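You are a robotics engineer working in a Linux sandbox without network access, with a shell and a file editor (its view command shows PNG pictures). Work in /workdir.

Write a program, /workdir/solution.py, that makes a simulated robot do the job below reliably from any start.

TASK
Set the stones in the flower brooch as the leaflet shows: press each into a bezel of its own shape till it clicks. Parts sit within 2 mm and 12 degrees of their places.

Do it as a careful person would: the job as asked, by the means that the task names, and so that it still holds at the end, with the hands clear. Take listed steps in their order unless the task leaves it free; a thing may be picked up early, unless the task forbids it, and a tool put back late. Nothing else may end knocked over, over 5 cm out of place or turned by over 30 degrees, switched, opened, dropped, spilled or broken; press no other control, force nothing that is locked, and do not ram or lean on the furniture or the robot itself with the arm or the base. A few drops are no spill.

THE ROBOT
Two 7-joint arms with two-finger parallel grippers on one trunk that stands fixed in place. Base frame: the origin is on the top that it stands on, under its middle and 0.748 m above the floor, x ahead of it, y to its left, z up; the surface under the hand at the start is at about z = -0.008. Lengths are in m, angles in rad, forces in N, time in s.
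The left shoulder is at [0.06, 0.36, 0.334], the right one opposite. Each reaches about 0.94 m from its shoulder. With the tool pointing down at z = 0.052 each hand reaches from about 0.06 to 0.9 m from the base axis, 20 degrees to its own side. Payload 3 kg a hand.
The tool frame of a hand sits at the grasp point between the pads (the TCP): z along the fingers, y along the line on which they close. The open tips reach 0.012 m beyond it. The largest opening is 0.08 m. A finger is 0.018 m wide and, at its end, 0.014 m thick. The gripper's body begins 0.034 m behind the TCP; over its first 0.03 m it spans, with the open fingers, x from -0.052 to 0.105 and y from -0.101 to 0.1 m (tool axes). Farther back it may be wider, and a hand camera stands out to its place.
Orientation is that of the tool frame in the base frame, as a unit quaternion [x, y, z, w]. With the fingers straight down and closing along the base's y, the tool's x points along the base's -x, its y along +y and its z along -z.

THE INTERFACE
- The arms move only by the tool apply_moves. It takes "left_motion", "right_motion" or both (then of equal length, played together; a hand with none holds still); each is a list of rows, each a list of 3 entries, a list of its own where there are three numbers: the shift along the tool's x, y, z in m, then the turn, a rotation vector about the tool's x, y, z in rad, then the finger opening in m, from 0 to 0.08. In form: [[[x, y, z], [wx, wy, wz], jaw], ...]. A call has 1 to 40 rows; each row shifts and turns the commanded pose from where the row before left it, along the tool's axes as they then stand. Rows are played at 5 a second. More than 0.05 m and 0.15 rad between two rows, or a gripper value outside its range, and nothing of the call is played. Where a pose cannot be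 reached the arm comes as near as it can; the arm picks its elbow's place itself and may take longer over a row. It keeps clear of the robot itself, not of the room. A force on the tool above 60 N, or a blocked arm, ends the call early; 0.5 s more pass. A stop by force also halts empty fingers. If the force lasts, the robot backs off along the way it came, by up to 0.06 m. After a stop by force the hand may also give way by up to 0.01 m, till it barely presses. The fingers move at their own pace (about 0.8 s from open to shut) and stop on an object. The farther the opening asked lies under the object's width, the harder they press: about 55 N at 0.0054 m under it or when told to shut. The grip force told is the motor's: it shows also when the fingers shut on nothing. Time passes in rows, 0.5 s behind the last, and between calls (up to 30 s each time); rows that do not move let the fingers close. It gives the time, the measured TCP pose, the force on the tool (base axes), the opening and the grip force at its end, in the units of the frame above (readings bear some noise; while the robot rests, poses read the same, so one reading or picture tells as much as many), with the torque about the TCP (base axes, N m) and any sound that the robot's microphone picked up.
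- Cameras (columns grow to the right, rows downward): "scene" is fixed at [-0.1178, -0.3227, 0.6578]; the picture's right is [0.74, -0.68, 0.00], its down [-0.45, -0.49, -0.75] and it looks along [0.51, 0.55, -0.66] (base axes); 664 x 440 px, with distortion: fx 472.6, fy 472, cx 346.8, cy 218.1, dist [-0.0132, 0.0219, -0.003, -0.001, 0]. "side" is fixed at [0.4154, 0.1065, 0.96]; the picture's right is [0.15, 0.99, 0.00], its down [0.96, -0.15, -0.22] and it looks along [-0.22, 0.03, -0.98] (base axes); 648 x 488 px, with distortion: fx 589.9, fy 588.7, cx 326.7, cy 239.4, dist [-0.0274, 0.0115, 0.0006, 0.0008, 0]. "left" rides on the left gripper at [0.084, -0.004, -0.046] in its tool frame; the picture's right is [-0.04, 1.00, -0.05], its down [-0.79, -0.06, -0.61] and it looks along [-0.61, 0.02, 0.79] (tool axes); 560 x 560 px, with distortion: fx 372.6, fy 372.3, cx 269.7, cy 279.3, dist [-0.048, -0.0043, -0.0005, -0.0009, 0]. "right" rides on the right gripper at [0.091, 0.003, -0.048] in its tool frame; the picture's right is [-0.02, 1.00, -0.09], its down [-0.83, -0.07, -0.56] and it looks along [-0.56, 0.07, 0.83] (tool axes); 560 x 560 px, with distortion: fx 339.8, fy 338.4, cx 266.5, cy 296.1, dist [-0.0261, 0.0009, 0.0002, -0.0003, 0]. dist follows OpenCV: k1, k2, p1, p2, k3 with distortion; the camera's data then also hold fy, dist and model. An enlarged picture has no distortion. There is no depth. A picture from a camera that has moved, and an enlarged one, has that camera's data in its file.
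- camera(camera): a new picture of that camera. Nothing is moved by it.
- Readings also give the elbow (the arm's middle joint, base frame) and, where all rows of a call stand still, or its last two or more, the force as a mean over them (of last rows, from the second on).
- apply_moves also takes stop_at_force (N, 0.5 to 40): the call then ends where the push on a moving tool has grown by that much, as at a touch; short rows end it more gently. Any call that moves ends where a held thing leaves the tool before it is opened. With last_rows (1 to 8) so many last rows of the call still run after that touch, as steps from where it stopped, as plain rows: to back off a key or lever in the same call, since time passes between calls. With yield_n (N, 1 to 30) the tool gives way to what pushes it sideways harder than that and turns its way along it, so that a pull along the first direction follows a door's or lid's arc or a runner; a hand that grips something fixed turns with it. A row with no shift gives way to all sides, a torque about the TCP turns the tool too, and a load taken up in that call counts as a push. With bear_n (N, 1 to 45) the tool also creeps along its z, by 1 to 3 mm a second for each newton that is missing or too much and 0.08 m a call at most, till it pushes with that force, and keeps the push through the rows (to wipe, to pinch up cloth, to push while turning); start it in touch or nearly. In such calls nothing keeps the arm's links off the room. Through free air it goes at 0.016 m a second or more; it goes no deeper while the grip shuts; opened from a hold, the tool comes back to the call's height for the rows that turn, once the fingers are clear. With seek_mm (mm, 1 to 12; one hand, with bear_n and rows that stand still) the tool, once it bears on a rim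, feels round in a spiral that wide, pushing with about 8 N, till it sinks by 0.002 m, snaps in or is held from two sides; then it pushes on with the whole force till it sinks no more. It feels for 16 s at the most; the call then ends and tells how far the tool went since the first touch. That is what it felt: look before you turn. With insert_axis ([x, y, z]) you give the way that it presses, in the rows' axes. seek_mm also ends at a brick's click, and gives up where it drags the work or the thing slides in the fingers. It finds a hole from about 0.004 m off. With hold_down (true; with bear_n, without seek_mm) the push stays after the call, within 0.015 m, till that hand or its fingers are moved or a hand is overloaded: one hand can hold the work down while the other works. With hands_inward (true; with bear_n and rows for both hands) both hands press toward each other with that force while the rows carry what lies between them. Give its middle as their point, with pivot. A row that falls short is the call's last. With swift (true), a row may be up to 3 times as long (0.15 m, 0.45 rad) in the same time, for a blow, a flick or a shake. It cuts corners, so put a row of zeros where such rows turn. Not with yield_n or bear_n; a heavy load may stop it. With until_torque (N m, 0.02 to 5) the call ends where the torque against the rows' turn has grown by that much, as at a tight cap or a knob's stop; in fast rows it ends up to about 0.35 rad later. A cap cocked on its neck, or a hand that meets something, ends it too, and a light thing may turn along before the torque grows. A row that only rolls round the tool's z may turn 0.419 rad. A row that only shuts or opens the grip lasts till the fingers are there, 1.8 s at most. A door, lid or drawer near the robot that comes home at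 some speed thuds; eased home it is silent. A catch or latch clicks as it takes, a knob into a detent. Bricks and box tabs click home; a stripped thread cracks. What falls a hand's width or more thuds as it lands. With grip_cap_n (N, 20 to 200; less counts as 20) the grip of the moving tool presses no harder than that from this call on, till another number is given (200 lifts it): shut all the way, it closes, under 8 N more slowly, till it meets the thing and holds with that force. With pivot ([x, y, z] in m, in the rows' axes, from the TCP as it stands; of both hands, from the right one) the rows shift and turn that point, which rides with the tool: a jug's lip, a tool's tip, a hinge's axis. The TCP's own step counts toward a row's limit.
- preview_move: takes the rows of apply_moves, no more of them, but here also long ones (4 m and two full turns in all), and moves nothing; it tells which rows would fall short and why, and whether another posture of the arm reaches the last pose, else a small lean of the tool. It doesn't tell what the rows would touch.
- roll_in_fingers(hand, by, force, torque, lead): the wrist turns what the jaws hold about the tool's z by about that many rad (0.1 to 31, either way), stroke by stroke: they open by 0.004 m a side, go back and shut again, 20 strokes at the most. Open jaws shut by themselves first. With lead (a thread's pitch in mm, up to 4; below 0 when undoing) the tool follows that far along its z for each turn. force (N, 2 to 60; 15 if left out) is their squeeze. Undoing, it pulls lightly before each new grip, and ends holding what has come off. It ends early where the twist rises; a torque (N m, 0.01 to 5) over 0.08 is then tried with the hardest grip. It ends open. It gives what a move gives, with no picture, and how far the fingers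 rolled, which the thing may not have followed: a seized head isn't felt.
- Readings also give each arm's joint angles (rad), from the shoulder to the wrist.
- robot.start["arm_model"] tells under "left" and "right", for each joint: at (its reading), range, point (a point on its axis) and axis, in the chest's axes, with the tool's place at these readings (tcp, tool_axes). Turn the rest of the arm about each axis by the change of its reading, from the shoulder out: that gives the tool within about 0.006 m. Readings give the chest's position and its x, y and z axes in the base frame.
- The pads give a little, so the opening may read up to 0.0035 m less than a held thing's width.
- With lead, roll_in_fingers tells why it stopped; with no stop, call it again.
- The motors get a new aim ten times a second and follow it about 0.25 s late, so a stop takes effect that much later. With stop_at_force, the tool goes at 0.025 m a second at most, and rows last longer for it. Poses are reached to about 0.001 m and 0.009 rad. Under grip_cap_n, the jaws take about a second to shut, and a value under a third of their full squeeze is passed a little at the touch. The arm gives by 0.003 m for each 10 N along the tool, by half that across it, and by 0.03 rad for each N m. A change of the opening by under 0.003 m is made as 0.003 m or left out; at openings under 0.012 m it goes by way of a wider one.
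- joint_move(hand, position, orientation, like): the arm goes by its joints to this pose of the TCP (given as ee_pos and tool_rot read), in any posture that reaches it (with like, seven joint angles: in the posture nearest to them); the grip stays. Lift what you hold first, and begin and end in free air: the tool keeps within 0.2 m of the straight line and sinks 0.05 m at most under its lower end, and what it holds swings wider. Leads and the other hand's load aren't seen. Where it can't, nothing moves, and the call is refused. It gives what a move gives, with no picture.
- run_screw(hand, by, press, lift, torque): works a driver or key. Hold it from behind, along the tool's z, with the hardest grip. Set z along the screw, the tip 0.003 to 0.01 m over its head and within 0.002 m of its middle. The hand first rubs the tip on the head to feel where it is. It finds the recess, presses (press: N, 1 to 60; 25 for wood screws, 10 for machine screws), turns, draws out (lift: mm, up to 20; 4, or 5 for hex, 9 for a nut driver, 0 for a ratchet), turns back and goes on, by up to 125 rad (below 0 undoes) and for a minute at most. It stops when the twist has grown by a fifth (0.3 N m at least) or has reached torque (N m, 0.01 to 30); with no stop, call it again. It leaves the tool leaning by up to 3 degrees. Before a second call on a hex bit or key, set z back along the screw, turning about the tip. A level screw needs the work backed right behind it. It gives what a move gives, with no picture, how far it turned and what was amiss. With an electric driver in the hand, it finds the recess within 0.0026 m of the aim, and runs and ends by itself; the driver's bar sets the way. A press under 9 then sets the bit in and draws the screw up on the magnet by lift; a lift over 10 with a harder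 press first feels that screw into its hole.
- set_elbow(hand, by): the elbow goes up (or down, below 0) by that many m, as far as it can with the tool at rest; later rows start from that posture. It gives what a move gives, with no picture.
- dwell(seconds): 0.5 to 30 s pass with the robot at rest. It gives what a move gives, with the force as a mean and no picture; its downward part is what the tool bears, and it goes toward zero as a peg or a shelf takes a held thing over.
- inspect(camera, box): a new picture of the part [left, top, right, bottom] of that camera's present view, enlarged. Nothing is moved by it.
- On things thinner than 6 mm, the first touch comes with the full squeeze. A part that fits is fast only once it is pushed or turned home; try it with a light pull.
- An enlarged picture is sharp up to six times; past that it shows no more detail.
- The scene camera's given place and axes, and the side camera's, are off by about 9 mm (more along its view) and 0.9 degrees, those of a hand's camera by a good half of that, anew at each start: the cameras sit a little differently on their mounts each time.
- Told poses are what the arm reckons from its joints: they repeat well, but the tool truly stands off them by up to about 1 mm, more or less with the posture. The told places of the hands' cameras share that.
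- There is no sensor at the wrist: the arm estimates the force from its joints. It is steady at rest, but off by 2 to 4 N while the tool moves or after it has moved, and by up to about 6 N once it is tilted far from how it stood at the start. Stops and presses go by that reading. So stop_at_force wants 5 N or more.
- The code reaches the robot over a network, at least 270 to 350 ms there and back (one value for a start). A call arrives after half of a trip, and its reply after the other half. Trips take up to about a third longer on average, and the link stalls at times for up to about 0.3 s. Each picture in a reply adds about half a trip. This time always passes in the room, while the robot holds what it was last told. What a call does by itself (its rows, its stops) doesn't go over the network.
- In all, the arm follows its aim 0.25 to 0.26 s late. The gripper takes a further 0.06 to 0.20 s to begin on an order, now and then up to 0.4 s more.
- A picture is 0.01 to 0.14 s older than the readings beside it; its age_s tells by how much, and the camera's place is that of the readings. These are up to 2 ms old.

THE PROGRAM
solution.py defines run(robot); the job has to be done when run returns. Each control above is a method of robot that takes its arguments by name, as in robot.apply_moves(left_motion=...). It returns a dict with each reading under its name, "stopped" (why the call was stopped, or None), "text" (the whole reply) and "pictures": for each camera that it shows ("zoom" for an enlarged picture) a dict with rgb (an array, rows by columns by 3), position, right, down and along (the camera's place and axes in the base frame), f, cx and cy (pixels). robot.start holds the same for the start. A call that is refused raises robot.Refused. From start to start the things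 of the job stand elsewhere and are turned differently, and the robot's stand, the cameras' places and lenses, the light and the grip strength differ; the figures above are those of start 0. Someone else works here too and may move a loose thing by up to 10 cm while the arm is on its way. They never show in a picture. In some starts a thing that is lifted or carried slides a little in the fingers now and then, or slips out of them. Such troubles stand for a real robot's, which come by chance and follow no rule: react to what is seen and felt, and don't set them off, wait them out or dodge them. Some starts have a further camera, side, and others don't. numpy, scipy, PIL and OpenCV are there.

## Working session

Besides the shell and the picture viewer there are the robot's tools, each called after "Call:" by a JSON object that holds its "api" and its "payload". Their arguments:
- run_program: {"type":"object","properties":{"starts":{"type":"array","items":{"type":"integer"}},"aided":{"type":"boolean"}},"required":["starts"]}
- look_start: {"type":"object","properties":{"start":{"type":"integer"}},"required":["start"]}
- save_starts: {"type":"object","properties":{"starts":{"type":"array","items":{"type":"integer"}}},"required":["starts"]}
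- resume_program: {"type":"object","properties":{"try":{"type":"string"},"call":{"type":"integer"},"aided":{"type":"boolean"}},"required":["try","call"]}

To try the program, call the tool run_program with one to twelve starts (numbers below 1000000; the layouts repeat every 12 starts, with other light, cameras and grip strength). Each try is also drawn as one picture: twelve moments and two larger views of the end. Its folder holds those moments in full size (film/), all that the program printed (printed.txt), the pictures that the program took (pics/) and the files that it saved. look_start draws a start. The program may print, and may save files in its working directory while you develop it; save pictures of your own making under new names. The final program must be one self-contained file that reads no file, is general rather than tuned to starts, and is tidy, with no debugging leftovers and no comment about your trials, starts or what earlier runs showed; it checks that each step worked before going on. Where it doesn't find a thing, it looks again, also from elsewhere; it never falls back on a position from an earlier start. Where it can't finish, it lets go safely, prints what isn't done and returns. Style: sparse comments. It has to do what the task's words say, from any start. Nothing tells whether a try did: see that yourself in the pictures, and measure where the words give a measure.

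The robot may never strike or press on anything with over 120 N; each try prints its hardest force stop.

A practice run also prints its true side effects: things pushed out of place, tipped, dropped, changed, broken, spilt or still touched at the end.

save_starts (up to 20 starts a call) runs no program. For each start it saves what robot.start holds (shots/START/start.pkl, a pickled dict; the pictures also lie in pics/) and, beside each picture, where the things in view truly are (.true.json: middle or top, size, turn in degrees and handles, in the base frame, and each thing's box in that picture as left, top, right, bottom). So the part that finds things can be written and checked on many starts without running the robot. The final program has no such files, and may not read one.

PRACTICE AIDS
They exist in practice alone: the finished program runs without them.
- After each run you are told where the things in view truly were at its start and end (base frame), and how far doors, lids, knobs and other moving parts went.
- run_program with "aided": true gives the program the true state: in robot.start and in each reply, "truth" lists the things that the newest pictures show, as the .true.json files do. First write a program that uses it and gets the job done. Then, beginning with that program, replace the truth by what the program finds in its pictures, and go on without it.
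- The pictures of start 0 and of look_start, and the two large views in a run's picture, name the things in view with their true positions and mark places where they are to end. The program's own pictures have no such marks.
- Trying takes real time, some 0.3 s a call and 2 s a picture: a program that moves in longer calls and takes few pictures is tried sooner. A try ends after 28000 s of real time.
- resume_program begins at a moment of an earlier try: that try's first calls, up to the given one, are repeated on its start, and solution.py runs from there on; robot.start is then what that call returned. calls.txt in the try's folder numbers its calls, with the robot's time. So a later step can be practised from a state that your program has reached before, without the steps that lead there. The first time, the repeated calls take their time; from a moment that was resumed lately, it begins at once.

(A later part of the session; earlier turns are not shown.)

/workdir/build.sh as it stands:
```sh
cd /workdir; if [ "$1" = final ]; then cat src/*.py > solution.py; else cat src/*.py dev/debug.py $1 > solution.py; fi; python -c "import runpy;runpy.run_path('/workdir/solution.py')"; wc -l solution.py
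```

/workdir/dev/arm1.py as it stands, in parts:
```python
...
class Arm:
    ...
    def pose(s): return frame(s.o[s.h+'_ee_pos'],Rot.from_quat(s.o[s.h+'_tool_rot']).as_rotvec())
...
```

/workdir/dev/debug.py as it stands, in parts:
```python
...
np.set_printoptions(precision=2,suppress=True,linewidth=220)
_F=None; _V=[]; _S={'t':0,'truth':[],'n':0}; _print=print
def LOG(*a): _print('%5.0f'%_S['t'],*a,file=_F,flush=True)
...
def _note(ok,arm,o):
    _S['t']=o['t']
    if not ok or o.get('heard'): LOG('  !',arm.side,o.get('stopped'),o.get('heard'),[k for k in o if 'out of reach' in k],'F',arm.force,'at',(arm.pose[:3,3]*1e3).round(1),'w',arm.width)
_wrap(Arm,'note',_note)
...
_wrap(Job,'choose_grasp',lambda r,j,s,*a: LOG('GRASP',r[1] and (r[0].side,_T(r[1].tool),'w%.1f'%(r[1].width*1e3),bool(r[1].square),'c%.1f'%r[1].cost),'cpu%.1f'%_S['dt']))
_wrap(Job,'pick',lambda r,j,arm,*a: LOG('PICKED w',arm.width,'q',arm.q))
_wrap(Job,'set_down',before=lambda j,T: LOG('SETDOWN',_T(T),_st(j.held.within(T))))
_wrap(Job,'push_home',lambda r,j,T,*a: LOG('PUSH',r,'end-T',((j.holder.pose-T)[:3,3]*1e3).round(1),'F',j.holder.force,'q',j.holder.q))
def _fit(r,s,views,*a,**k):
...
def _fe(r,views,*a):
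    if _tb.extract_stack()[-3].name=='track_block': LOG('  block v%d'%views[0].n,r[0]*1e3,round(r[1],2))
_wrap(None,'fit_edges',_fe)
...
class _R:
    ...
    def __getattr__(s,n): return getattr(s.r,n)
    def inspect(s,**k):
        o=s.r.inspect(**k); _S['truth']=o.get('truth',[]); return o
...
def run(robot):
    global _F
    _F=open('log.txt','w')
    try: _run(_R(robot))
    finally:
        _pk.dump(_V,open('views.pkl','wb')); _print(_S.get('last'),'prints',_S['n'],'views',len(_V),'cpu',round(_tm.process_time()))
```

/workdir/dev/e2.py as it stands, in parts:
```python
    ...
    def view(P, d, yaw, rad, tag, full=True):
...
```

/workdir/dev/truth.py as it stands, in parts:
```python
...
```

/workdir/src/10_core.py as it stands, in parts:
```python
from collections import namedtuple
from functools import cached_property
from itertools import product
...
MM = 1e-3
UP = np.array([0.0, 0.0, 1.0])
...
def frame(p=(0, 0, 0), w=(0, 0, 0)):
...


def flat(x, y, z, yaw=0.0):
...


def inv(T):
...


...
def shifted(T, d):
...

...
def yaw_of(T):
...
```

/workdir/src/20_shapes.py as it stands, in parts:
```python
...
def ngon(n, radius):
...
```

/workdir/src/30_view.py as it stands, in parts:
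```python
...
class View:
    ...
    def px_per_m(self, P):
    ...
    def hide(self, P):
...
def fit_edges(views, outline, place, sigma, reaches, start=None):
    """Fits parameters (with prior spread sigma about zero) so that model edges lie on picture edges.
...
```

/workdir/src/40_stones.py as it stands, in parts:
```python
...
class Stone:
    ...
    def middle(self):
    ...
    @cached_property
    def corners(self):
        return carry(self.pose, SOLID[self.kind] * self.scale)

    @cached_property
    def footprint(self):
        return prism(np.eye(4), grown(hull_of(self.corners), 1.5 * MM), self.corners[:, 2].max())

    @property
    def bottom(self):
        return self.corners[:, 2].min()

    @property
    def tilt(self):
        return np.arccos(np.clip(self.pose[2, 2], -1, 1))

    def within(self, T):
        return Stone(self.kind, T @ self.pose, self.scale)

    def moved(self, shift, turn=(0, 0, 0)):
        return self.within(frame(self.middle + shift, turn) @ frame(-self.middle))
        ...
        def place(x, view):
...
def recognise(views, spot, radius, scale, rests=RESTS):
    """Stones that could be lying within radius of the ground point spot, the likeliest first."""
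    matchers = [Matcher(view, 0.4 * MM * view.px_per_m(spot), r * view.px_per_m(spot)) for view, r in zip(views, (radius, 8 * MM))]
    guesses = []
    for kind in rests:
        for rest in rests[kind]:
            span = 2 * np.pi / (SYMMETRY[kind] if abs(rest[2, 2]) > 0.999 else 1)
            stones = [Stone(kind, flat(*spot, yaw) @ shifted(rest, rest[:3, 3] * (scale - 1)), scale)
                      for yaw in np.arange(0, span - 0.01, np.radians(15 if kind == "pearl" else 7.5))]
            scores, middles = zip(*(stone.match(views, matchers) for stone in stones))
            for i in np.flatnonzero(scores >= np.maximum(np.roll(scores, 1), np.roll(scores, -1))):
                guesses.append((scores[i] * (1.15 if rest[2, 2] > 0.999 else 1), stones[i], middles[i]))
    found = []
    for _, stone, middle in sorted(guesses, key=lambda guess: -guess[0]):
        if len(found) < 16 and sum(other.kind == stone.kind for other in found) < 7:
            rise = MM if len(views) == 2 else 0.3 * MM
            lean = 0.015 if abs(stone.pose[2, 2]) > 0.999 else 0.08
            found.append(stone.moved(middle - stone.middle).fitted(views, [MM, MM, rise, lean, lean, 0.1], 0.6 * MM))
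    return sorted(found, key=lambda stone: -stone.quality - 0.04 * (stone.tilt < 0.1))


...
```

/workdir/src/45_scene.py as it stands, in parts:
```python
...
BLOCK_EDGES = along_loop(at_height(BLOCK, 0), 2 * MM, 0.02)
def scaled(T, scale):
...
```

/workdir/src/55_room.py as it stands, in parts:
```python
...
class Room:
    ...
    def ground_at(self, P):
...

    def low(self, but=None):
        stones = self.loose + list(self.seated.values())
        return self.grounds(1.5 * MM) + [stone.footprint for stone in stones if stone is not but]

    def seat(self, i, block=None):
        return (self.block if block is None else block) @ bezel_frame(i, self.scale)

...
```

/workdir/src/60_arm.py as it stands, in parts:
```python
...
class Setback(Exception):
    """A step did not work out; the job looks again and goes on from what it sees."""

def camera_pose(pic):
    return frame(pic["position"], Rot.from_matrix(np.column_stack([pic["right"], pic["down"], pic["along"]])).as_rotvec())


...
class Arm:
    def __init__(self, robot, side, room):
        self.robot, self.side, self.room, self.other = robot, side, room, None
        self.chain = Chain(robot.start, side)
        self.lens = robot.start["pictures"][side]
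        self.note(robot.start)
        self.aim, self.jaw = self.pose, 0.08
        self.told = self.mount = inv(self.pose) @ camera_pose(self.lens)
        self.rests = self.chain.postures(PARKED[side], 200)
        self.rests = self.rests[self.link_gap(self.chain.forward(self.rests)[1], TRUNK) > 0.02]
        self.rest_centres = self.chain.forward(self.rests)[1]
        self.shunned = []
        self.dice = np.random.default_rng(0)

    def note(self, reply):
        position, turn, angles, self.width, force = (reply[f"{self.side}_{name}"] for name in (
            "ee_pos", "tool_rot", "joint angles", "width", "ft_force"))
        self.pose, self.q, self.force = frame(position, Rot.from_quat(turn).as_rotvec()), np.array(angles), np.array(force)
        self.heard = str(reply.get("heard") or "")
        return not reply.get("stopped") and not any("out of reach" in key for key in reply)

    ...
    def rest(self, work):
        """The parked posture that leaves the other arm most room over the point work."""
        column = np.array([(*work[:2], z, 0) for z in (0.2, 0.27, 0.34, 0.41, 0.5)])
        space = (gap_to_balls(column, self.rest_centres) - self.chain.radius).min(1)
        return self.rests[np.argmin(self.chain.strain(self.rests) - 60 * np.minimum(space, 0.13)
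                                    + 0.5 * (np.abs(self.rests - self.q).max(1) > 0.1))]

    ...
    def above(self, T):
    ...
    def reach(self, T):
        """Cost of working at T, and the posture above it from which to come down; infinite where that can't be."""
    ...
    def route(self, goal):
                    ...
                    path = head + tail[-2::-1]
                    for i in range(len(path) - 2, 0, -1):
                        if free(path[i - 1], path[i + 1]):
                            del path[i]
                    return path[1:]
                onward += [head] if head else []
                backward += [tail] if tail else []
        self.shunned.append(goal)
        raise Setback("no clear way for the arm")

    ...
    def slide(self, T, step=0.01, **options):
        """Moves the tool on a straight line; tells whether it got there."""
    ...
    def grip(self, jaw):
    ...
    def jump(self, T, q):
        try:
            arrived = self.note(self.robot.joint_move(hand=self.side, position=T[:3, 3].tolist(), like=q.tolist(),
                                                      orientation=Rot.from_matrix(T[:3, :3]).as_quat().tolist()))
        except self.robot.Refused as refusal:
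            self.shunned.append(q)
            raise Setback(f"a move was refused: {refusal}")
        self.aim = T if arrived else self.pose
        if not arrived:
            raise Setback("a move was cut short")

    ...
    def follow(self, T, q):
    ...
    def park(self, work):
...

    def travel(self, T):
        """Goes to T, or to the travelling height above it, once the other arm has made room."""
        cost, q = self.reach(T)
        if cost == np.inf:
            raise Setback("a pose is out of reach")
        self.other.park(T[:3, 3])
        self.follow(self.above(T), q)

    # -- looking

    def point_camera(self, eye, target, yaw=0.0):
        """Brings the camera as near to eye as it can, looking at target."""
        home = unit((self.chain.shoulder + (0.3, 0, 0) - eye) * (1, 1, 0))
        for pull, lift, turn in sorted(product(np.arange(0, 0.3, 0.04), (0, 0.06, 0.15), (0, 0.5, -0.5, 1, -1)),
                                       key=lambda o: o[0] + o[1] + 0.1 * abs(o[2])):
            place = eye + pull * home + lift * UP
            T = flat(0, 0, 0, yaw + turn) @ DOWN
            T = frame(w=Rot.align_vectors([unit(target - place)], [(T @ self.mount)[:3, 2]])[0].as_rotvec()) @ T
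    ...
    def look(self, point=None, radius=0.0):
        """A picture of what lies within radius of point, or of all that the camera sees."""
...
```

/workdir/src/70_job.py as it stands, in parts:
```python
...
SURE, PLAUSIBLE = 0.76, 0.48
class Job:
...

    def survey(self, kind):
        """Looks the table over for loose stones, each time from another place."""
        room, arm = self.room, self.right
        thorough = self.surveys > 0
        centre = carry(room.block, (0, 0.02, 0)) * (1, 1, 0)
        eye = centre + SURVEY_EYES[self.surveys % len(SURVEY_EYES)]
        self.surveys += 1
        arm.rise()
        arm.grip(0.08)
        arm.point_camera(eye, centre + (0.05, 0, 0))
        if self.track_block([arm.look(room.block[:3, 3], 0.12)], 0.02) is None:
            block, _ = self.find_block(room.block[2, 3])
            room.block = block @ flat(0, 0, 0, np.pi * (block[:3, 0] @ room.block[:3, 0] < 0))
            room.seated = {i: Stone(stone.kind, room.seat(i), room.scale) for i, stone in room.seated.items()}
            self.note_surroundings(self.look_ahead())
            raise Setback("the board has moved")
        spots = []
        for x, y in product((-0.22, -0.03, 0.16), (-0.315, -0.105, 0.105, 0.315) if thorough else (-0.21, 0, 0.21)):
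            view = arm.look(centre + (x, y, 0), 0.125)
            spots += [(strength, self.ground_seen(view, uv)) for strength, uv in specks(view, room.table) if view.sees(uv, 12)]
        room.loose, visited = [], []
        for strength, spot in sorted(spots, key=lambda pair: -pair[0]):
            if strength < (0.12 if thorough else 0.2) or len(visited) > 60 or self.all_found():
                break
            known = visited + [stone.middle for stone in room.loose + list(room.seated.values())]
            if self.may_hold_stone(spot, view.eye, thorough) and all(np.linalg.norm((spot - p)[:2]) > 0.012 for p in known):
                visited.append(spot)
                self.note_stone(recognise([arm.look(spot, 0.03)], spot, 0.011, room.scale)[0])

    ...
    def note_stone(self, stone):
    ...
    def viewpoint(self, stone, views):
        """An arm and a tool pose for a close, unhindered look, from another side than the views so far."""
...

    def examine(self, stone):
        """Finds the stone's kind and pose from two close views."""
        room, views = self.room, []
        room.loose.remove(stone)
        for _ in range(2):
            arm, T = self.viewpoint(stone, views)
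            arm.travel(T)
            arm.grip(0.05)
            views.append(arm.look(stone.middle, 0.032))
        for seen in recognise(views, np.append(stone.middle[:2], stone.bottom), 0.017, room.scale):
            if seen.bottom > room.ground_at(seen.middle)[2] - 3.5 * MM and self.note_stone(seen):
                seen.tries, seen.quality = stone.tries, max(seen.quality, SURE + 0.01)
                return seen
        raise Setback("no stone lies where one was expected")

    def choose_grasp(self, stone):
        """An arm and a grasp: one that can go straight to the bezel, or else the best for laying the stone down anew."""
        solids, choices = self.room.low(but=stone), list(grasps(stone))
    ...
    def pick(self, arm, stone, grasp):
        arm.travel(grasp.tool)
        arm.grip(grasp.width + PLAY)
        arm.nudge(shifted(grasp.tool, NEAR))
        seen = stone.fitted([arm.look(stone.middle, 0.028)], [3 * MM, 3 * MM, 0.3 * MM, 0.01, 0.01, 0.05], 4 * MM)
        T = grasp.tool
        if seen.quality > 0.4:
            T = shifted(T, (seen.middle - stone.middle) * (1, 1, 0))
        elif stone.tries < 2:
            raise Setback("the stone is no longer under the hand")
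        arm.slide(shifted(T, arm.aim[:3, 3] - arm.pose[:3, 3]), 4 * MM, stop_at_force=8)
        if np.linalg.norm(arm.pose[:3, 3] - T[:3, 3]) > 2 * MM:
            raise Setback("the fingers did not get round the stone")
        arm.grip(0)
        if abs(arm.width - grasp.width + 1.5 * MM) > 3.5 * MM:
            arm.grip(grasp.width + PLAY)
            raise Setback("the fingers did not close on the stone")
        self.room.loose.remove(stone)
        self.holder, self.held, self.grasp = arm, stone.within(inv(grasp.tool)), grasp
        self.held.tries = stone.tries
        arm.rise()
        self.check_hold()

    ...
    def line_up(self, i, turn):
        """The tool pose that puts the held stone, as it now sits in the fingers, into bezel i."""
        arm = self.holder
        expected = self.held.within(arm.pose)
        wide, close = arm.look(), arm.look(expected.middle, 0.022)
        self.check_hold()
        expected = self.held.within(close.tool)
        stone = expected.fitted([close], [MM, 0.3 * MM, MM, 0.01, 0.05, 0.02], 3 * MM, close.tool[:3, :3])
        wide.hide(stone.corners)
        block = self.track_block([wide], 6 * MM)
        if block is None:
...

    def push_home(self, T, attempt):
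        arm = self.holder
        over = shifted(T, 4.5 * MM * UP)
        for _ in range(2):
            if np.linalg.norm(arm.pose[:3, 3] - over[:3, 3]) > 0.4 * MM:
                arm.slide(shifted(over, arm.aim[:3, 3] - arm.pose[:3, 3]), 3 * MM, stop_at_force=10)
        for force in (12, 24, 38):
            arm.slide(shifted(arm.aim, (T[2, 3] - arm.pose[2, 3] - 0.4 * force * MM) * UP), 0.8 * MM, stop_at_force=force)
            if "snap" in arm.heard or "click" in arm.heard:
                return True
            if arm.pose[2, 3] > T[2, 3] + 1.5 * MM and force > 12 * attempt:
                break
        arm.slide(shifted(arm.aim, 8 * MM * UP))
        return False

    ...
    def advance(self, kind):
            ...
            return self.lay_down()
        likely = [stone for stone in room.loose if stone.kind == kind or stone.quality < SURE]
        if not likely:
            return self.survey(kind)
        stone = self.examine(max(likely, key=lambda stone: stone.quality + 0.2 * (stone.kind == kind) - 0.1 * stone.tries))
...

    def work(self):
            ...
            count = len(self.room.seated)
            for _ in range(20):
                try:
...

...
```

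```bash
cd /workdir && ls runs/013_start3; tail -50 runs/013_start3/calls.txt | cut -c1-330; sed -n '1,30p' runs/013_start3/log.txt | cut -c1-200; cat dev/lib.py
```

```text
calls.txt
film
film.png
log.txt
pics
printed.txt
solution.py
views.pkl
200 309.2 s apply_moves
201 310.4 s joint_move
202 313.1 s joint_move
203 314.4 s apply_moves
204 314.7 s inspect
205 317.4 s joint_move
206 317.8 s inspect
207 322.8 s joint_move
208 324.3 s apply_moves
209 325.5 s joint_move
210 325.8 s inspect
211 328.1 s apply_moves
212 329.4 s apply_moves
213 330.7 s apply_moves
214 331.9 s joint_move
215 333.7 s joint_move
216 334.8 s joint_move
217 335.2 s inspect
218 335.7 s inspect
219 337.7 s apply_moves
220 338.7 s apply_moves
221 341.7 s apply_moves
222 342.8 s apply_moves
223 343.9 s joint_move
224 344.3 s inspect
225 344.9 s inspect
226 346.6 s apply_moves
227 349.7 s apply_moves
228 351.1 s apply_moves
229 352.6 s apply_moves
230 353.6 s joint_move
231 356.8 s joint_move
232 360.2 s joint_move
233 362.0 s joint_move
234 363.5 s apply_moves
235 363.8 s inspect
236 366.5 s joint_move
237 366.8 s inspect
238 372.6 s joint_move
239 373.0 s inspect
240 375.6 s joint_move
241 376.0 s inspect
242 382.2 s joint_move
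243 384.4 s joint_move
244 384.8 s inspect
245 387.6 s joint_move
246 388.0 s inspect
247 394.5 s apply_moves
248 402.3 s joint_move
249 405.9 s joint_move
   10 mount [-7.77 -1.28 -8.95] [ 6.27  8.2  -5.05] [0. 0. 0.] s1.0000 share0.86 [0.0501, 0.0501, 0.0199]
   17 mount [-0.73 -5.25  9.  ] [ -8.18 -13.92  -3.57] [0. 0. 0.] s1.0000 share0.80 [0.0501, 0.0501, 0.0199]
   22 mount [-0.7  -5.25  9.  ] [ -8.19 -14.15  -3.43] [288.95  79.26  20.2 ] s1.0464 share0.88 [0.0501, 0.0501, 0.0199]
   31 leaflets 523 [array([478.,  93.,  -4., 479.]), array([ 512., -311.,   -6.,  383.])]
   42 mount [-0.64 -5.35  9.05] [ -9.28 -14.63  -3.15] [289.46  79.04  23.49] s1.0401 share0.93 [0.0501, 0.0501, 0.0199]
   42 leaflets 521 [array([478.,  86.,  -4., 448.]), array([ 510., -311.,   -6.,  383.])]
   50   block v13 [-0.27 -0.06  0.27 -0.13 -0.14 -0.35] 1.0
   50   block v13 [-0.24 -0.04  0.09 -0.97  0.76 -0.45] 0.78
   50   rec v[23] pearl [ 198.6 -106.5   17.3] yaw-91 tilt98 q0.53 / leaf t102 0.48 petal t97 0.43 
   50   rec v[24] leaf [231.  271.2  15.8] yaw-95 tilt102 q0.51 / bud t90 0.50 petal t89 0.45 
   50   rec v[25] pearl [ 411.  -174.3    4.9] yaw1 tilt95 q0.48 / bud t93 0.47 petal t82 0.47 
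   50   rec v[26] leaf [342.1 -91.4  14.3] yaw109 tilt0 q1.00 / leaf t180 1.00 bud t0 0.54 | TRUE green leaf stone [342. -92.  15.] 109.0 0
   50   rec v[27] petal [152.9 269.6   6.5] yaw88 tilt90 q0.54 / pearl t96 0.39 pearl t121 0.37 
   50   rec v[28] bud [ 155.2 -263.5    6.5] yaw90 tilt90 q0.40 / petal t86 0.39 pearl t93 0.37 
   50   rec v[29] petal [423.8 251.   16.9] yaw85 tilt97 q0.60 / leaf t79 0.60 leaf t99 0.59 
   50   rec v[30] leaf [565.2 420.4   1.7] yaw148 tilt0 q0.47 / petal t0 0.47 petal t0 0.42 
   50   rec v[31] pearl [199.4 140.    2.8] yaw-1 tilt0 q0.95 / pearl t145 0.82 pearl t179 0.82 | TRUE brooch pearl [200. 139.   4.] -48.0 0
   50   rec v[32] leaf [ 85.5 146.8   1.7] yaw139 tilt0 q0.88 / leaf t180 0.89 petal t91 0.54 | TRUE green leaf stone [ 86. 146.   2.] 140.0 0
   50   rec v[33] petal [424.7 218.4   1.8] yaw-21 tilt0 q0.74 / petal t180 0.72 pearl t0 0.61 | TRUE blue petal stone [423. 212.  15.] -19.0 0
   50   rec v[34] petal [ 389.1 -120.8   16. ] yaw80 tilt101 q0.64 / leaf t103 0.61 bud t99 0.57 
   50   rec v[35] bud [436.5  57.    1.8] yaw-0 tilt0 q0.96 / bud t180 0.97 bud t86 0.52 | TRUE pink bud stone [437.  57.   2.] -27.0 0
   50   rec v[36] petal [153.1 432.7   6.5] yaw-90 tilt89 q0.42 / leaf t90 0.40 bud t89 0.38 
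   50   rec v[37] petal [115.9  99.1   1.7] yaw146 tilt0 q0.92 / petal t180 0.89 pearl t92 0.52 | TRUE blue petal stone [115.  99.   2.] 146.0 0
   50   rec v[38] bud [397.4 229.9  14.3] yaw18 tilt0 q1.00 / bud t180 1.00 bud t86 0.79 | TRUE pink bud stone [397. 229.  15.] 141.0 0
   50   rec v[39] petal [422.1 213.   14.3] yaw-20 tilt0 q0.93 / petal t180 0.94 petal t93 0.59 | TRUE blue petal stone [423. 212.  15.] -19.0 0
   50   rec v[40] petal [205.4 219.7   2.9] yaw-53 tilt180 q0.90 / petal t0 0.85 pearl t96 0.55 | TRUE blue petal stone [206. 219.   2.] -53.0 0
   50   rec v[41] petal [206.7 -52.7  14.3] yaw-48 tilt1 q1.00 / petal t180 1.00 bud t1 0.56 | TRUE blue petal stone [208. -54.  15.] -48.0 0
   50   rec v[42] petal [ 530.8 -148.4    4.4] yaw-18 tilt99 q0.50 / pearl t118 0.38 leaf t93 0.36 
   50   rec v[43] petal [498.  296.7   1.7] yaw52 tilt0 q0.39 / leaf t91 0.38 petal t88 0.38 
   50   rec v[44] petal [296.  -74.5  15.4] yaw-162 tilt180 q0.97 / petal t1 0.92 pearl t173 0.57 | TRUE blue petal stone [295. -75.  15.] -161.0 0
from scipy.optimize import least_squares
import sys,pickle,glob,time; sys.path.insert(0,'/workdir/dev')
for f in sorted(glob.glob('/workdir/src/*.py')): exec(compile(open(f).read(),f,'exec'))
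_s=open('/workdir/dev/cal0.py').read(); exec(_s[_s.index('from mont'):_s.index("if __name__")])
def edge_normals(v,Q,D): return v.edges(Q,D)
def snap(v,uv,n,r): return v.snap(uv,n,r)
from truth import truth
RUNS=sorted([r.split('/')[-1] for r in glob.glob('/workdir/runs/00[89]_*')],key=lambda r:r[-2:])
def dots(im,uv,col=(255,0,0)):
    for p in uv: cv2.circle(im,tuple(np.clip(p*16,-1e5,1e5).astype(int)),12,col,-1,cv2.LINE_AA,4)
    return im
def loadh(r,h):
    V,M=load(r,h); L=pickle.load(open(f'/workdir/runs/{r}/log.pkl','rb'))
    return [v for v,l in zip(V,L) if l[1]==h],M
def rtruth(r): return pickle.load(open(f'/workdir/runs/{r}/truth.pkl','rb'))
CAL=pickle.load(open('/workdir/tmp/cal.pkl','rb'))
def loadc(r,h):
    V,M=loadh(r,h); x=CAL[r][h]; M=M@frame(x[:3],x[3:])
    for v in V: v.cam=v.tool@M
    return V
def sdraw(im,v,st,col=(255,0,0)):
    T=inv(v.cam)@st.pose; return dots(im,v.pixels(carry(T,st.silhouette(T,v,.0015)[0])),col)
def txt(im,s,y=14,sc=.45): cv2.putText(im,s,(2,y),0,sc,(0,0,0),3); cv2.putText(im,s,(2,y),0,sc,(255,255,255),1); return im
def kind_of(t): return [k for k in OUTLINE if k in t['name']][0]
def tstones(r): return [t for t in rtruth(r) if 'stone' in t['name'] or 'brooch pearl' in t['name']]
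```

View /workdir/runs/013_start3/film.png

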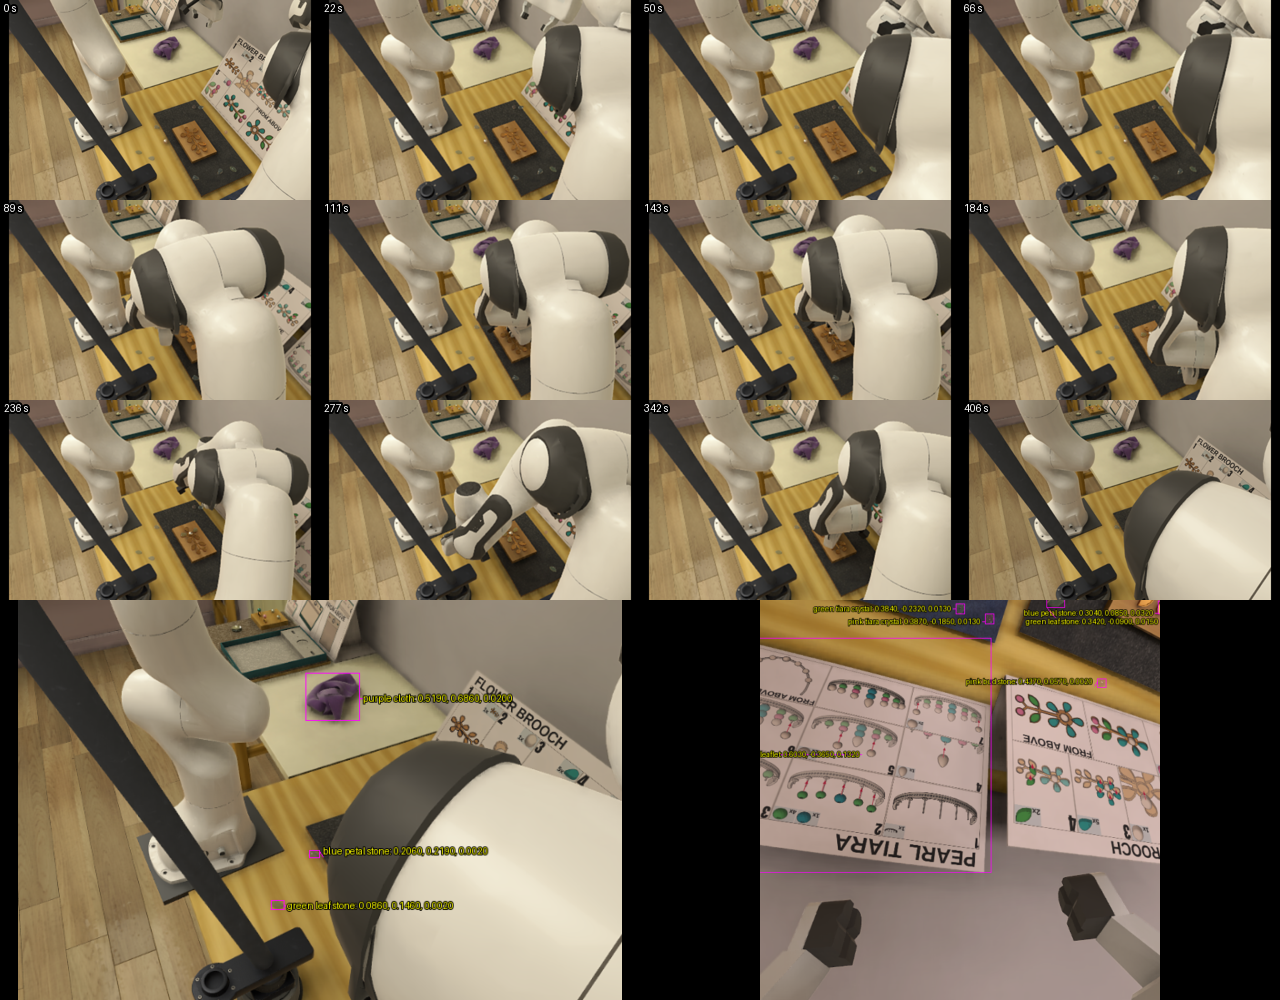

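```bash
cd /workdir && sed -n '30,110p' runs/013_start3/log.txt | sed 's/stopped in row.*as the tool got/STOP/' | cut -c1-190
```

```text
   50   rec v[44] petal [296.  -74.5  15.4] yaw-162 tilt180 q0.97 / petal t1 0.92 pearl t173 0.57 | TRUE blue petal stone [295. -75.  15.] -161.0 0
   50 SURVEY 1 [('pearl', 0.53), ('leaf', 0.51), ('pearl', 0.48), ('leaf', 1.0), ('petal', 0.54), ('petal', 0.6), ('pearl', 0.95), ('leaf', 0.88), ('petal', 0.64), ('bud', 0.96), ('petal', 0
   89   rec v[45, 46] pearl [199.2 139.4   3.3] yaw-3 tilt0 q1.00 / pearl t121 0.46 pearl t91 0.45 | TRUE brooch pearl [200. 139.   4.] -48.0 0
   89 EXAMINED pearl [199.2 139.4   3.3] yaw-3 tilt0 q1.00
   89 GRASP ('right', '[199.2 139.4  13.3] yaw-3 lean-0 roll-0', 'w15.6', True, 'c0.0') cpu0.4
   97   fit pick v47 pearl [199.  139.3   3.2] yaw-3 tilt0 q1.00 d(tool) [ 0.2 -0.   0.1] | TRUE brooch pearl [200. 139.   4.] -48.0 0
  103 PICKED w 0.0134 q [ 1.48  0.4  -0.16  2.32  0.14  0.43  1.25]
  108   fit line_up v49 pearl [292.2 103.9  44.3] yaw-5 tilt2 q0.86 d(tool) [-0.3 -0.   0. ] | TRUE brooch pearl [293. 104.  45.] -50.0 0
  108   block v48 [ 0.31  0.18  0.48 -0.   -0.13  0.58] 1.0
  108   block v48 [0.34 0.17 0.5  0.06 0.03 0.86] 0.73
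  114   ! right STOP None [] F [-1.1  0.3  0.4] at [291.3 104.6  43.7] w 0.0134
  115 PUSH False end-T [-0.8 -0.   9.6] F [-1.2  0.1 -0.7] q [ 1.25  0.45 -0.13  2.31  0.15  0.39  1.09]
  116   fit line_up v51 pearl [291.4 103.8  45. ] yaw-6 tilt1 q0.96 d(tool) [-0.1  0.  -0. ] | TRUE brooch pearl [292. 104.  46.] -50.0 0
  116   block v50 [-0.02 -0.27  0.3  -0.22 -0.3  -0.38] 1.0
  116   block v50 [-0.51 -0.06  0.05  1.36 -3.3  -2.13] 0.71
  122   ! right STOP None [] F [ 0.   0.  -0.5] at [292.  104.6  43.4] w 0.0134
  125   ! right STOP None [] F [ 0.   0.6 -1.2] at [292.  104.7  43.5] w 0.0134
  126 PUSH False end-T [-0.2 -0.1  9.5] F [ 0.   1.2 -1.3] q [ 1.25  0.45 -0.13  2.31  0.15  0.39  1.09]
  128   fit line_up v53 pearl [292.1 104.3  44.5] yaw-6 tilt1 q0.90 d(tool) [-0.2  0.   0. ] | TRUE brooch pearl [293. 104.  45.] -50.0 0
  128   block v52 [ 0.43 -0.24  0.25 -0.18 -0.29  1.83] 1.0
  128   block v52 [ 0.19 -0.12  0.06  1.6  -1.58  0.4 ] 0.5
  134   ! right STOP None [] F [ 0.1 -0.2 -1.5] at [291.2 104.6  43.6] w 0.0134
  139   ! right STOP snap [] F [-0.7  0.7  0.1] at [290.9 104.4  42.5] w 0.0134
  139 PUSH True end-T [-0.6  0.3  1. ] F [-0.7  0.7  0.1] q [ 1.25  0.47 -0.12  2.3   0.15  0.37  1.09]
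  149   rec v[54, 55] petal [206.5 -53.1  14.8] yaw-49 tilt0 q0.96 / petal t180 0.84 petal t94 0.47 | TRUE blue petal stone [208. -54.  15.] -48.0 0
  149 EXAMINED petal [206.5 -53.1  14.8] yaw-49 tilt0 q0.96
  149 GRASP ('right', '[204.2 -50.4  25.8] yaw131 lean-0 roll0', 'w14.7', True, 'c0.0') cpu0.3
  158   fit pick v56 petal [207.3 -53.4  14.5] yaw-48 tilt1 q0.89 d(tool) [ 0.7 -0.4  0.2] | TRUE blue petal stone [208. -54.  15.] -48.0 0
  164 PICKED w 0.0134 q [ 1.02  0.08  0.1   2.89 -0.03  0.18 -1.14]
  168   fit line_up v58 petal [266.5 115.1  42.1] yaw-23 tilt0 q0.88 d(tool) [-0.5 -0.1  1.4] | TRUE blue petal stone [268. 115.  43.] -23.0 0
  168   block v57 [ 0.34  0.47  0.31 -0.29 -0.23  0.91] 1.0
  168   block v57 [ 0.06  0.2   0.24  0.58 -0.91  2.15] 0.77
  175   ! right STOP None [] F [-0.8  1.6  2.9] at [263.8 116.4  44.5] w 0.0134
  179   ! right STOP snap [] F [-0.5  1.7  0.1] at [263.7 116.4  43.3] w 0.0134
  179 PUSH True end-T [-0.3  0.4  0.3] F [-0.5  1.7  0.1] q [ 1.02  0.47  0.13  2.31 -0.15  0.37 -1.46]
  189   rec v[59, 60] petal [296.4 -75.3  14.8] yaw-161 tilt0 q0.94 / petal t180 0.84 petal t91 0.49 | TRUE blue petal stone [295. -75.  15.] -161.0 0
  189 EXAMINED petal [296.4 -75.3  14.8] yaw-161 tilt0 q0.94
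  189 GRASP ('right', '[299.7 -74.1  25.9] yaw19 lean-0 roll-0', 'w14.7', True, 'c0.0') cpu0.3
  198   fit pick v61 petal [295.6 -75.1  14.6] yaw-161 tilt1 q0.89 d(tool) [0.7 0.4 0.2] | TRUE blue petal stone [295. -75.  15.] -161.0 0
  205 PICKED w 0.0134 q [ 0.75  0.14  0.1   2.8  -0.08  0.21  0.6 ]
  208   fit line_up v63 petal [319.7 110.4  42.9] yaw-167 tilt0 q0.88 d(tool) [-0.7 -0.   1. ] | TRUE blue petal stone [319. 110.  44.] -167.0 0
  208   block v62 [ 0.38 -0.86  0.51  0.27 -0.15 -2.85] 0.99
  208   block v62 [ 0.23 -0.85  0.55 -0.52 -1.81 -1.26] 0.47
  215   ! right STOP None [] F [-0.3  0.6 -0.1] at [320.6 111.9  44.2] w 0.0134
  219   ! right STOP snap [] F [-0.4  0.   0.4] at [320.7 111.5  43.2] w 0.0134
  219 PUSH True end-T [0.2 1.  0.3] F [-0.4  0.   0.4] q [ 0.96  0.51  0.09  2.23 -0.13  0.41  0.93]
  229   rec v[64, 65] petal [421.6 212.6  14.8] yaw-19 tilt0 q0.92 / petal t180 0.90 petal t81 0.48 | TRUE blue petal stone [423. 212.  15.] -19.0 0
  229 EXAMINED petal [421.6 212.6  14.8] yaw-19 tilt0 q0.92
  229 GRASP ('right', '[418.3 213.7  25.9] yaw-19 lean-0 roll-0', 'w14.7', True, 'c0.0') cpu0.2
  238   fit pick v66 petal [421.2 212.9  14.8] yaw-19 tilt0 q0.92 d(tool) [0.5 0.2 0. ] | TRUE blue petal stone [423. 212.  15.] -19.0 0
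  245 PICKED w 0.0134 q [ 0.99  0.74  0.02  1.69 -0.03  0.72  1.35]
  249   fit line_up v68 petal [273.8  84.2  44.6] yaw48 tilt0 q0.84 d(tool) [-0.8  0.  -0.6] | TRUE blue petal stone [276.  86.  45.] 48.0 0
  249   block v67 [-0.35  0.75  0.33  0.37 -0.06  0.92] 1.0
  249   block v67 [-0.31  0.8   0.26  1.42  0.66  0.72] 0.56
  256   ! right STOP None [] F [-0.4  0.3 -0.5] at [271.   80.5  43.1] w 0.0134
  257 PUSH False end-T [ 0.2 -0.   9.7] F [ 0.7 -0.4 -1.6] q [ 1.06  0.39  0.06  2.42 -0.07  0.33  0.34]
  258   fit line_up v70 petal [273.8  84.   44.1] yaw48 tilt1 q0.85 d(tool) [-0.8  0.  -0.6] | TRUE blue petal stone [276.  85.  44.] 48.0 0
  258   block v69 [-0.07 -0.06  0.39  0.36  0.04 -0.03] 1.0
  258   block v69 [ 0.01  0.01  0.3   1.43  1.56 -0.03] 0.54
  265   ! right STOP None [] F [ 0.  -0.6  0.4] at [271.3  80.9  43.2] w 0.0134
  268   ! right STOP snap [] F [-1.8 -0.4  1.7] at [271.2  80.7  41.9] w 0.0134
  268 PUSH True end-T [0.3 0.4 0.8] F [-1.8 -0.4  1.7] q [ 1.06  0.42  0.06  2.41 -0.08  0.32  0.34]
  277   route right 3 0.1
  283   rec v[71, 72] petal [116.4  98.4   2.2] yaw146 tilt0 q0.91 / petal t180 0.88 bud t0 0.38 | TRUE blue petal stone [115.  99.   2.] 146.0 0
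  283 EXAMINED petal [116.4  98.4   2.2] yaw146 tilt0 q0.91
  283 GRASP ('right', '[115.4  99.   13.3] yaw-124 lean-0 roll-0', 'w23.1', False, 'c0.3') cpu0.6
  292   fit pick v73 petal [116.6  99.1   2.3] yaw147 tilt0 q0.79 d(tool) [ 0.7 -0.3 -0.1] | TRUE blue petal stone [115.  99.   2.] 146.0 0
  298 PICKED w 0.0213 q [ 0.61  0.43  0.73  2.47 -0.69  0.44 -2.18]
  298 SETDOWN [260.3 -53.8  25.8] yaw180 lean2 roll0 petal [259.9 -55.1  14.8] yaw90 tilt2 q0.00
  317   rec v[74, 75] petal [257.7 -55.4  15. ] yaw90 tilt0 q0.98 / petal t180 0.89 pearl t0 0.44 | TRUE blue petal stone [258. -53.  15.] 90.0 0
  317 EXAMINED petal [257.7 -55.4  15. ] yaw90 tilt0 q0.98
  317 GRASP ('right', '[257.7 -58.9  26.1] yaw90 lean-0 roll-0', 'w14.7', True, 'c0.0') cpu0.3
  326   fit pick v76 petal [257.8 -55.9  14.9] yaw90 tilt0 q0.90 d(tool) [ 0.5 -0.   0.1] | TRUE blue petal stone [258. -53.  15.] 90.0 0
  332 PICKED w 0.0134 q [ 0.77  0.12  0.19  2.83 -0.12  0.19 -0.5 ]
  335   fit line_up v78 petal [305.9  80.4  44.4] yaw121 tilt0 q0.74 d(tool) [-0.1  0.1 -0.3] | TRUE blue petal stone [305.  82.  44.] 121.0 0
  335   block v77 [ 0.12  0.13  0.38 -0.26 -0.33 -1.27] 1.0
  335   block v77 [ 0.21  0.05  0.22 -2.21  1.69 -1.69] 0.63
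  342   ! right STOP None [] F [ 0.5 -0.3 -0.8] at [307.9  78.1  43.5] w 0.0134
  343 PUSH False end-T [-0.7 -0.3  9.4] F [-1.  -0.7 -2.2] q [ 0.86  0.42  0.17  2.37 -0.19  0.36 -0.92]
  344   fit line_up v80 petal [305.7  79.8  43.9] yaw121 tilt1 q0.78 d(tool) [-0.1  0.  -0.3] | TRUE blue petal stone [305.  82.  44.] 121.0 0
  344   block v79 [-0.16  0.07  0.37 -0.32 -0.21  0.38] 1.0
```

```bash
cd /workdir && python - <<'E'
import re
def sub(f,a,b,n=1):
    s=open(f).read(); assert s.count(a)>=1,(f,a); open(f,'w').write(s.replace(a,b) if n==0 else s.replace(a,b,n))
open('dev/ed.py','w').write('''
def sub(f,a,b):
    import glob
    f=glob.glob('/workdir/src/%s*'%f)[0] if '/' not in f else f
    s=open(f).read(); assert s.count(a)==1,(f,s.count(a),a); open(f,'w').write(s.replace(a,b))
def fn(f,name,new):
    import glob,re
    f=glob.glob('/workdir/src/%s*'%f)[0]
    s=open(f).read(); m=list(re.finditer(r'^( *)def %s\\('%name,s,re.M)); assert len(m)==1,(name,len(m)); m=m[0]; ind=len(m.group(1))
    L=s[m.start():].split('\\n'); k=1
    while k<len(L) and (not L[k].strip() or len(L[k])-len(L[k].lstrip())>ind): k+=1
    while not L[k-1].strip(): k-=1
    open(f,'w').write(s[:m.start()]+new.strip('\\n')+'\\n'+'\\n'.join(L[k:]) if new else s[:m.start()].rstrip('\\n')+'\\n'+'\\n'.join(L[k:]))
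''')
exec(open('dev/ed.py').read())
sub('60','''        self.lens = robot.start["pictures"][side]
        self.note''','''        self.lens = robot.start["pictures"][side]
        self.clicked = False
        self.note''')
sub('60','''        self.heard = str(reply.get("heard") or "")
''','''        self.clicked |= any(sound in str(reply.get("heard")) for sound in ("snap", "click"))
''')
sub('60','''def camera_pose(pic):''','''class NoWay(Setback):
    """The arm did not set out, because no way was found."""


def camera_pose(pic):''')
sub('60','raise Setback("no clear way for the arm")','raise NoWay("no clear way for the arm")')
sub('60','raise Setback(f"a move was refused: {refusal}")','raise NoWay(f"a move was refused: {refusal}")')
sub('60','+ 0.5 * (np.abs(self.rests - self.q).max(1) > 0.1))]','+ 2 * (np.abs(self.rests - self.q).max(1) > 0.1))]')
fn('60','travel','''
    def travel(self, T):
        """Goes to T, or to the travelling height above it, once the other arm has made room."""
        work = T[:3, 3]
        try:
            self.other.park(work)
        except NoWay:
            self.park(self.other.pose[:3, 3])
            self.other.park(work)
        for _ in range(4):
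            cost, q = self.reach(T)
            if cost == np.inf:
                break
            with suppress(NoWay):
                return self.follow(self.above(T), q)
        raise Setback("a pose is out of reach")
''')
sub('10','from functools','from contextlib import suppress\nfrom functools')
sub('70','def survey(self, kind):','def survey(self):')
sub('70','''        likely = [stone for stone in room.loose if stone.kind == kind or stone.quality < SURE]
        if not likely:
            return self.survey(kind)''','''        likely = [stone for stone in room.loose if (stone.kind == kind if stone.quality > SURE else self.surveys > 1)]
        if not likely:
            return self.survey()''')
fn('70','track_block','''
    def track_block(self, view, reach):
        """The block's pose as the view shows it, or None where it isn't near its last place."""
        room = self.room
        for stone in room.seated.values():
            view.hide(stone.corners)
        x, share = fit_edges([view], lambda T, _: BLOCK_EDGES,
                             lambda x, _: scaled(inv(view.cam) @ room.block @ frame(x[:3], x[3:]), room.scale),
                             [5 * MM, 5 * MM, 0.7 * MM, 0.002, 0.002, 0.05],
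                             [max(21, reach * view.px_per_m(room.block[:3, 3])), 14, 8, 5, 3, 2])
        if share < 0.5:
            return None
        seen = room.block @ frame(x[:3], x[3:])
        room.move_block(flat(*seen[:2, 3], room.block[2, 3], yaw_of(seen)))
        return seen
''')
sub('70','self.track_block([arm.look(room.block[:3, 3], 0.12)], 0.02)','self.track_block(arm.look(room.block[:3, 3], 0.12), 0.02)')
sub('70','self.track_block([wide], 6 * MM)','self.track_block(wide, 6 * MM)')
sub('70','''            room.block = block @ flat(0, 0, 0, np.pi * (block[:3, 0] @ room.block[:3, 0] < 0))
            room.seated = {i: Stone(stone.kind, room.seat(i), room.scale) for i, stone in room.seated.items()}
''','''            room.move_block(block @ flat(0, 0, 0, np.pi * (block[:3, 0] @ room.block[:3, 0] < 0)))
''')
sub('55','''    def seat(self, i''','''    def move_block(self, block):
        self.seated = {i: stone.within(block @ inv(self.block)) for i, stone in self.seated.items()}
        self.block = block

    def seat(self, i''')
sub('55','''    def low(self''','''    def hover(self, stone):
        """How far the stone's lowest point is off the ground round its middle."""
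        return min(abs(stone.bottom - self.ground_at(stone.middle[:2] + d)[2]) for d in ngon(4, 5 * MM))

    def low(self''')
fn('70','examine','''
    def examine(self, stone):
        """Finds the stone's kind and pose from two close views."""
        room, views = self.room, []
        for _ in range(2):
            arm, T = self.viewpoint(stone, views)
            arm.travel(T)
            arm.grip(0.05)
            views.append(arm.look(stone.middle, 0.032))
        room.loose.remove(stone)
        seen = max(recognise(views, np.append(stone.middle[:2], stone.bottom), 0.017, room.scale),
                   key=lambda seen: seen.merit - min(0.2, 0.05 * (room.hover(seen) / MM) ** 2))
        if not self.note_stone(seen):
            raise Setback("no stone lies where one was expected")
        seen.tries, seen.quality = stone.tries, max(seen.quality, SURE + 0.01)
        return seen
''')
sub('40','''    def within(self, T):''','''    @property
    def merit(self):
        return self.quality + 0.04 * (self.tilt < 0.1)

    def within(self, T):''')
sub('40','key=lambda stone: -stone.quality - 0.04 * (stone.tilt < 0.1))','key=lambda stone: -stone.merit)')
sub('70','''        self.holder, self.held, self.grasp = arm, stone.within(inv(grasp.tool)), grasp
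''','''        short = (T[:3, 3] - arm.pose[:3, 3]) @ T[:3, :3] * (1, 0, 1)
        self.holder, self.held, self.grasp = arm, stone.within(frame(short) @ inv(grasp.tool)), grasp
''')
sub('70','[MM, 0.3 * MM, MM, 0.01, 0.05, 0.02], 3 * MM','[MM, 0.3 * MM, 0.15 * MM, 0.01, 0.05, 0.02], 3 * MM')
fn('70','push_home','''
    def push_home(self, T, attempt):
        arm = self.holder
        arm.clicked = False
        over = shifted(T, 5 * MM * UP) @ flat((0, 1.2, -1.2, 0)[attempt] * MM, 0, 0)
        for _ in range(2):
            if np.linalg.norm(arm.pose[:3, 3] - over[:3, 3]) > 0.4 * MM:
                arm.slide(shifted(over, arm.aim[:3, 3] - arm.pose[:3, 3]), 3 * MM, stop_at_force=10)
        for force in (26, 40):
            arm.slide(shifted(arm.aim, (T[2, 3] - arm.pose[2, 3] - 0.4 * force * MM) * UP), 0.8 * MM, stop_at_force=force)
            if arm.clicked:
                return True
        return not arm.slide(shifted(arm.aim, 8 * MM * UP), MM, stop_at_force=8)
''')
sub('70','for _ in range(20):','for _ in range(30):')
# debug
sub('dev/debug.py',"""LOG('  !',arm.side,o.get('stopped'),o.get('heard'),[k for k in o if 'out of reach' in k],""","""LOG('  !',arm.side,str(o.get('stopped')).split('): ')[-1].replace("the force on the tool changed by as much as was asked; the commanded pose now lies on the row's line, as far along as the tool got",'F-stop'),o.get('heard'),*[k for k in o if 'out of reach' in k],""")
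sub('dev/debug.py',"""LOG('PICKED w',arm.width,'q',arm.q))""","""LOG('PICKED w',arm.width,'short',((j.held.pose-inv(a[1].tool)@a[0].pose)[:3,3]*1e3).round(1),'q',arm.q))""")
sub('dev/debug.py',"""    def inspect(s,**k):""","""    def joint_move(s,**k):
        j=_S['job']; rec=[k['hand'],j.right.q,j.left.q,np.array(k['like'])]
        try: o=s.r.joint_move(**k)
        except s.r.Refused as e:
            _J.append(rec+[str(e)]); LOG('  REFUSED',*rec,np.round(k['position'],3)*1e3,str(e)[:30]); raise
        _J.append(rec+[None]); return o
    def inspect(s,**k):""")
sub('dev/debug.py',"_F=None; _V=[];","_F=None; _V=[]; _J=[];")
sub('dev/debug.py',"_pk.dump(_V,open('views.pkl','wb'));","_pk.dump(_V,open('views.pkl','wb')); _pk.dump(({k:v for k,v in robot.start.items() if k!='pictures'},_J),open('jumps.pkl','wb'));")
E
sh build.sh
```

```text
1558 solution.py
```

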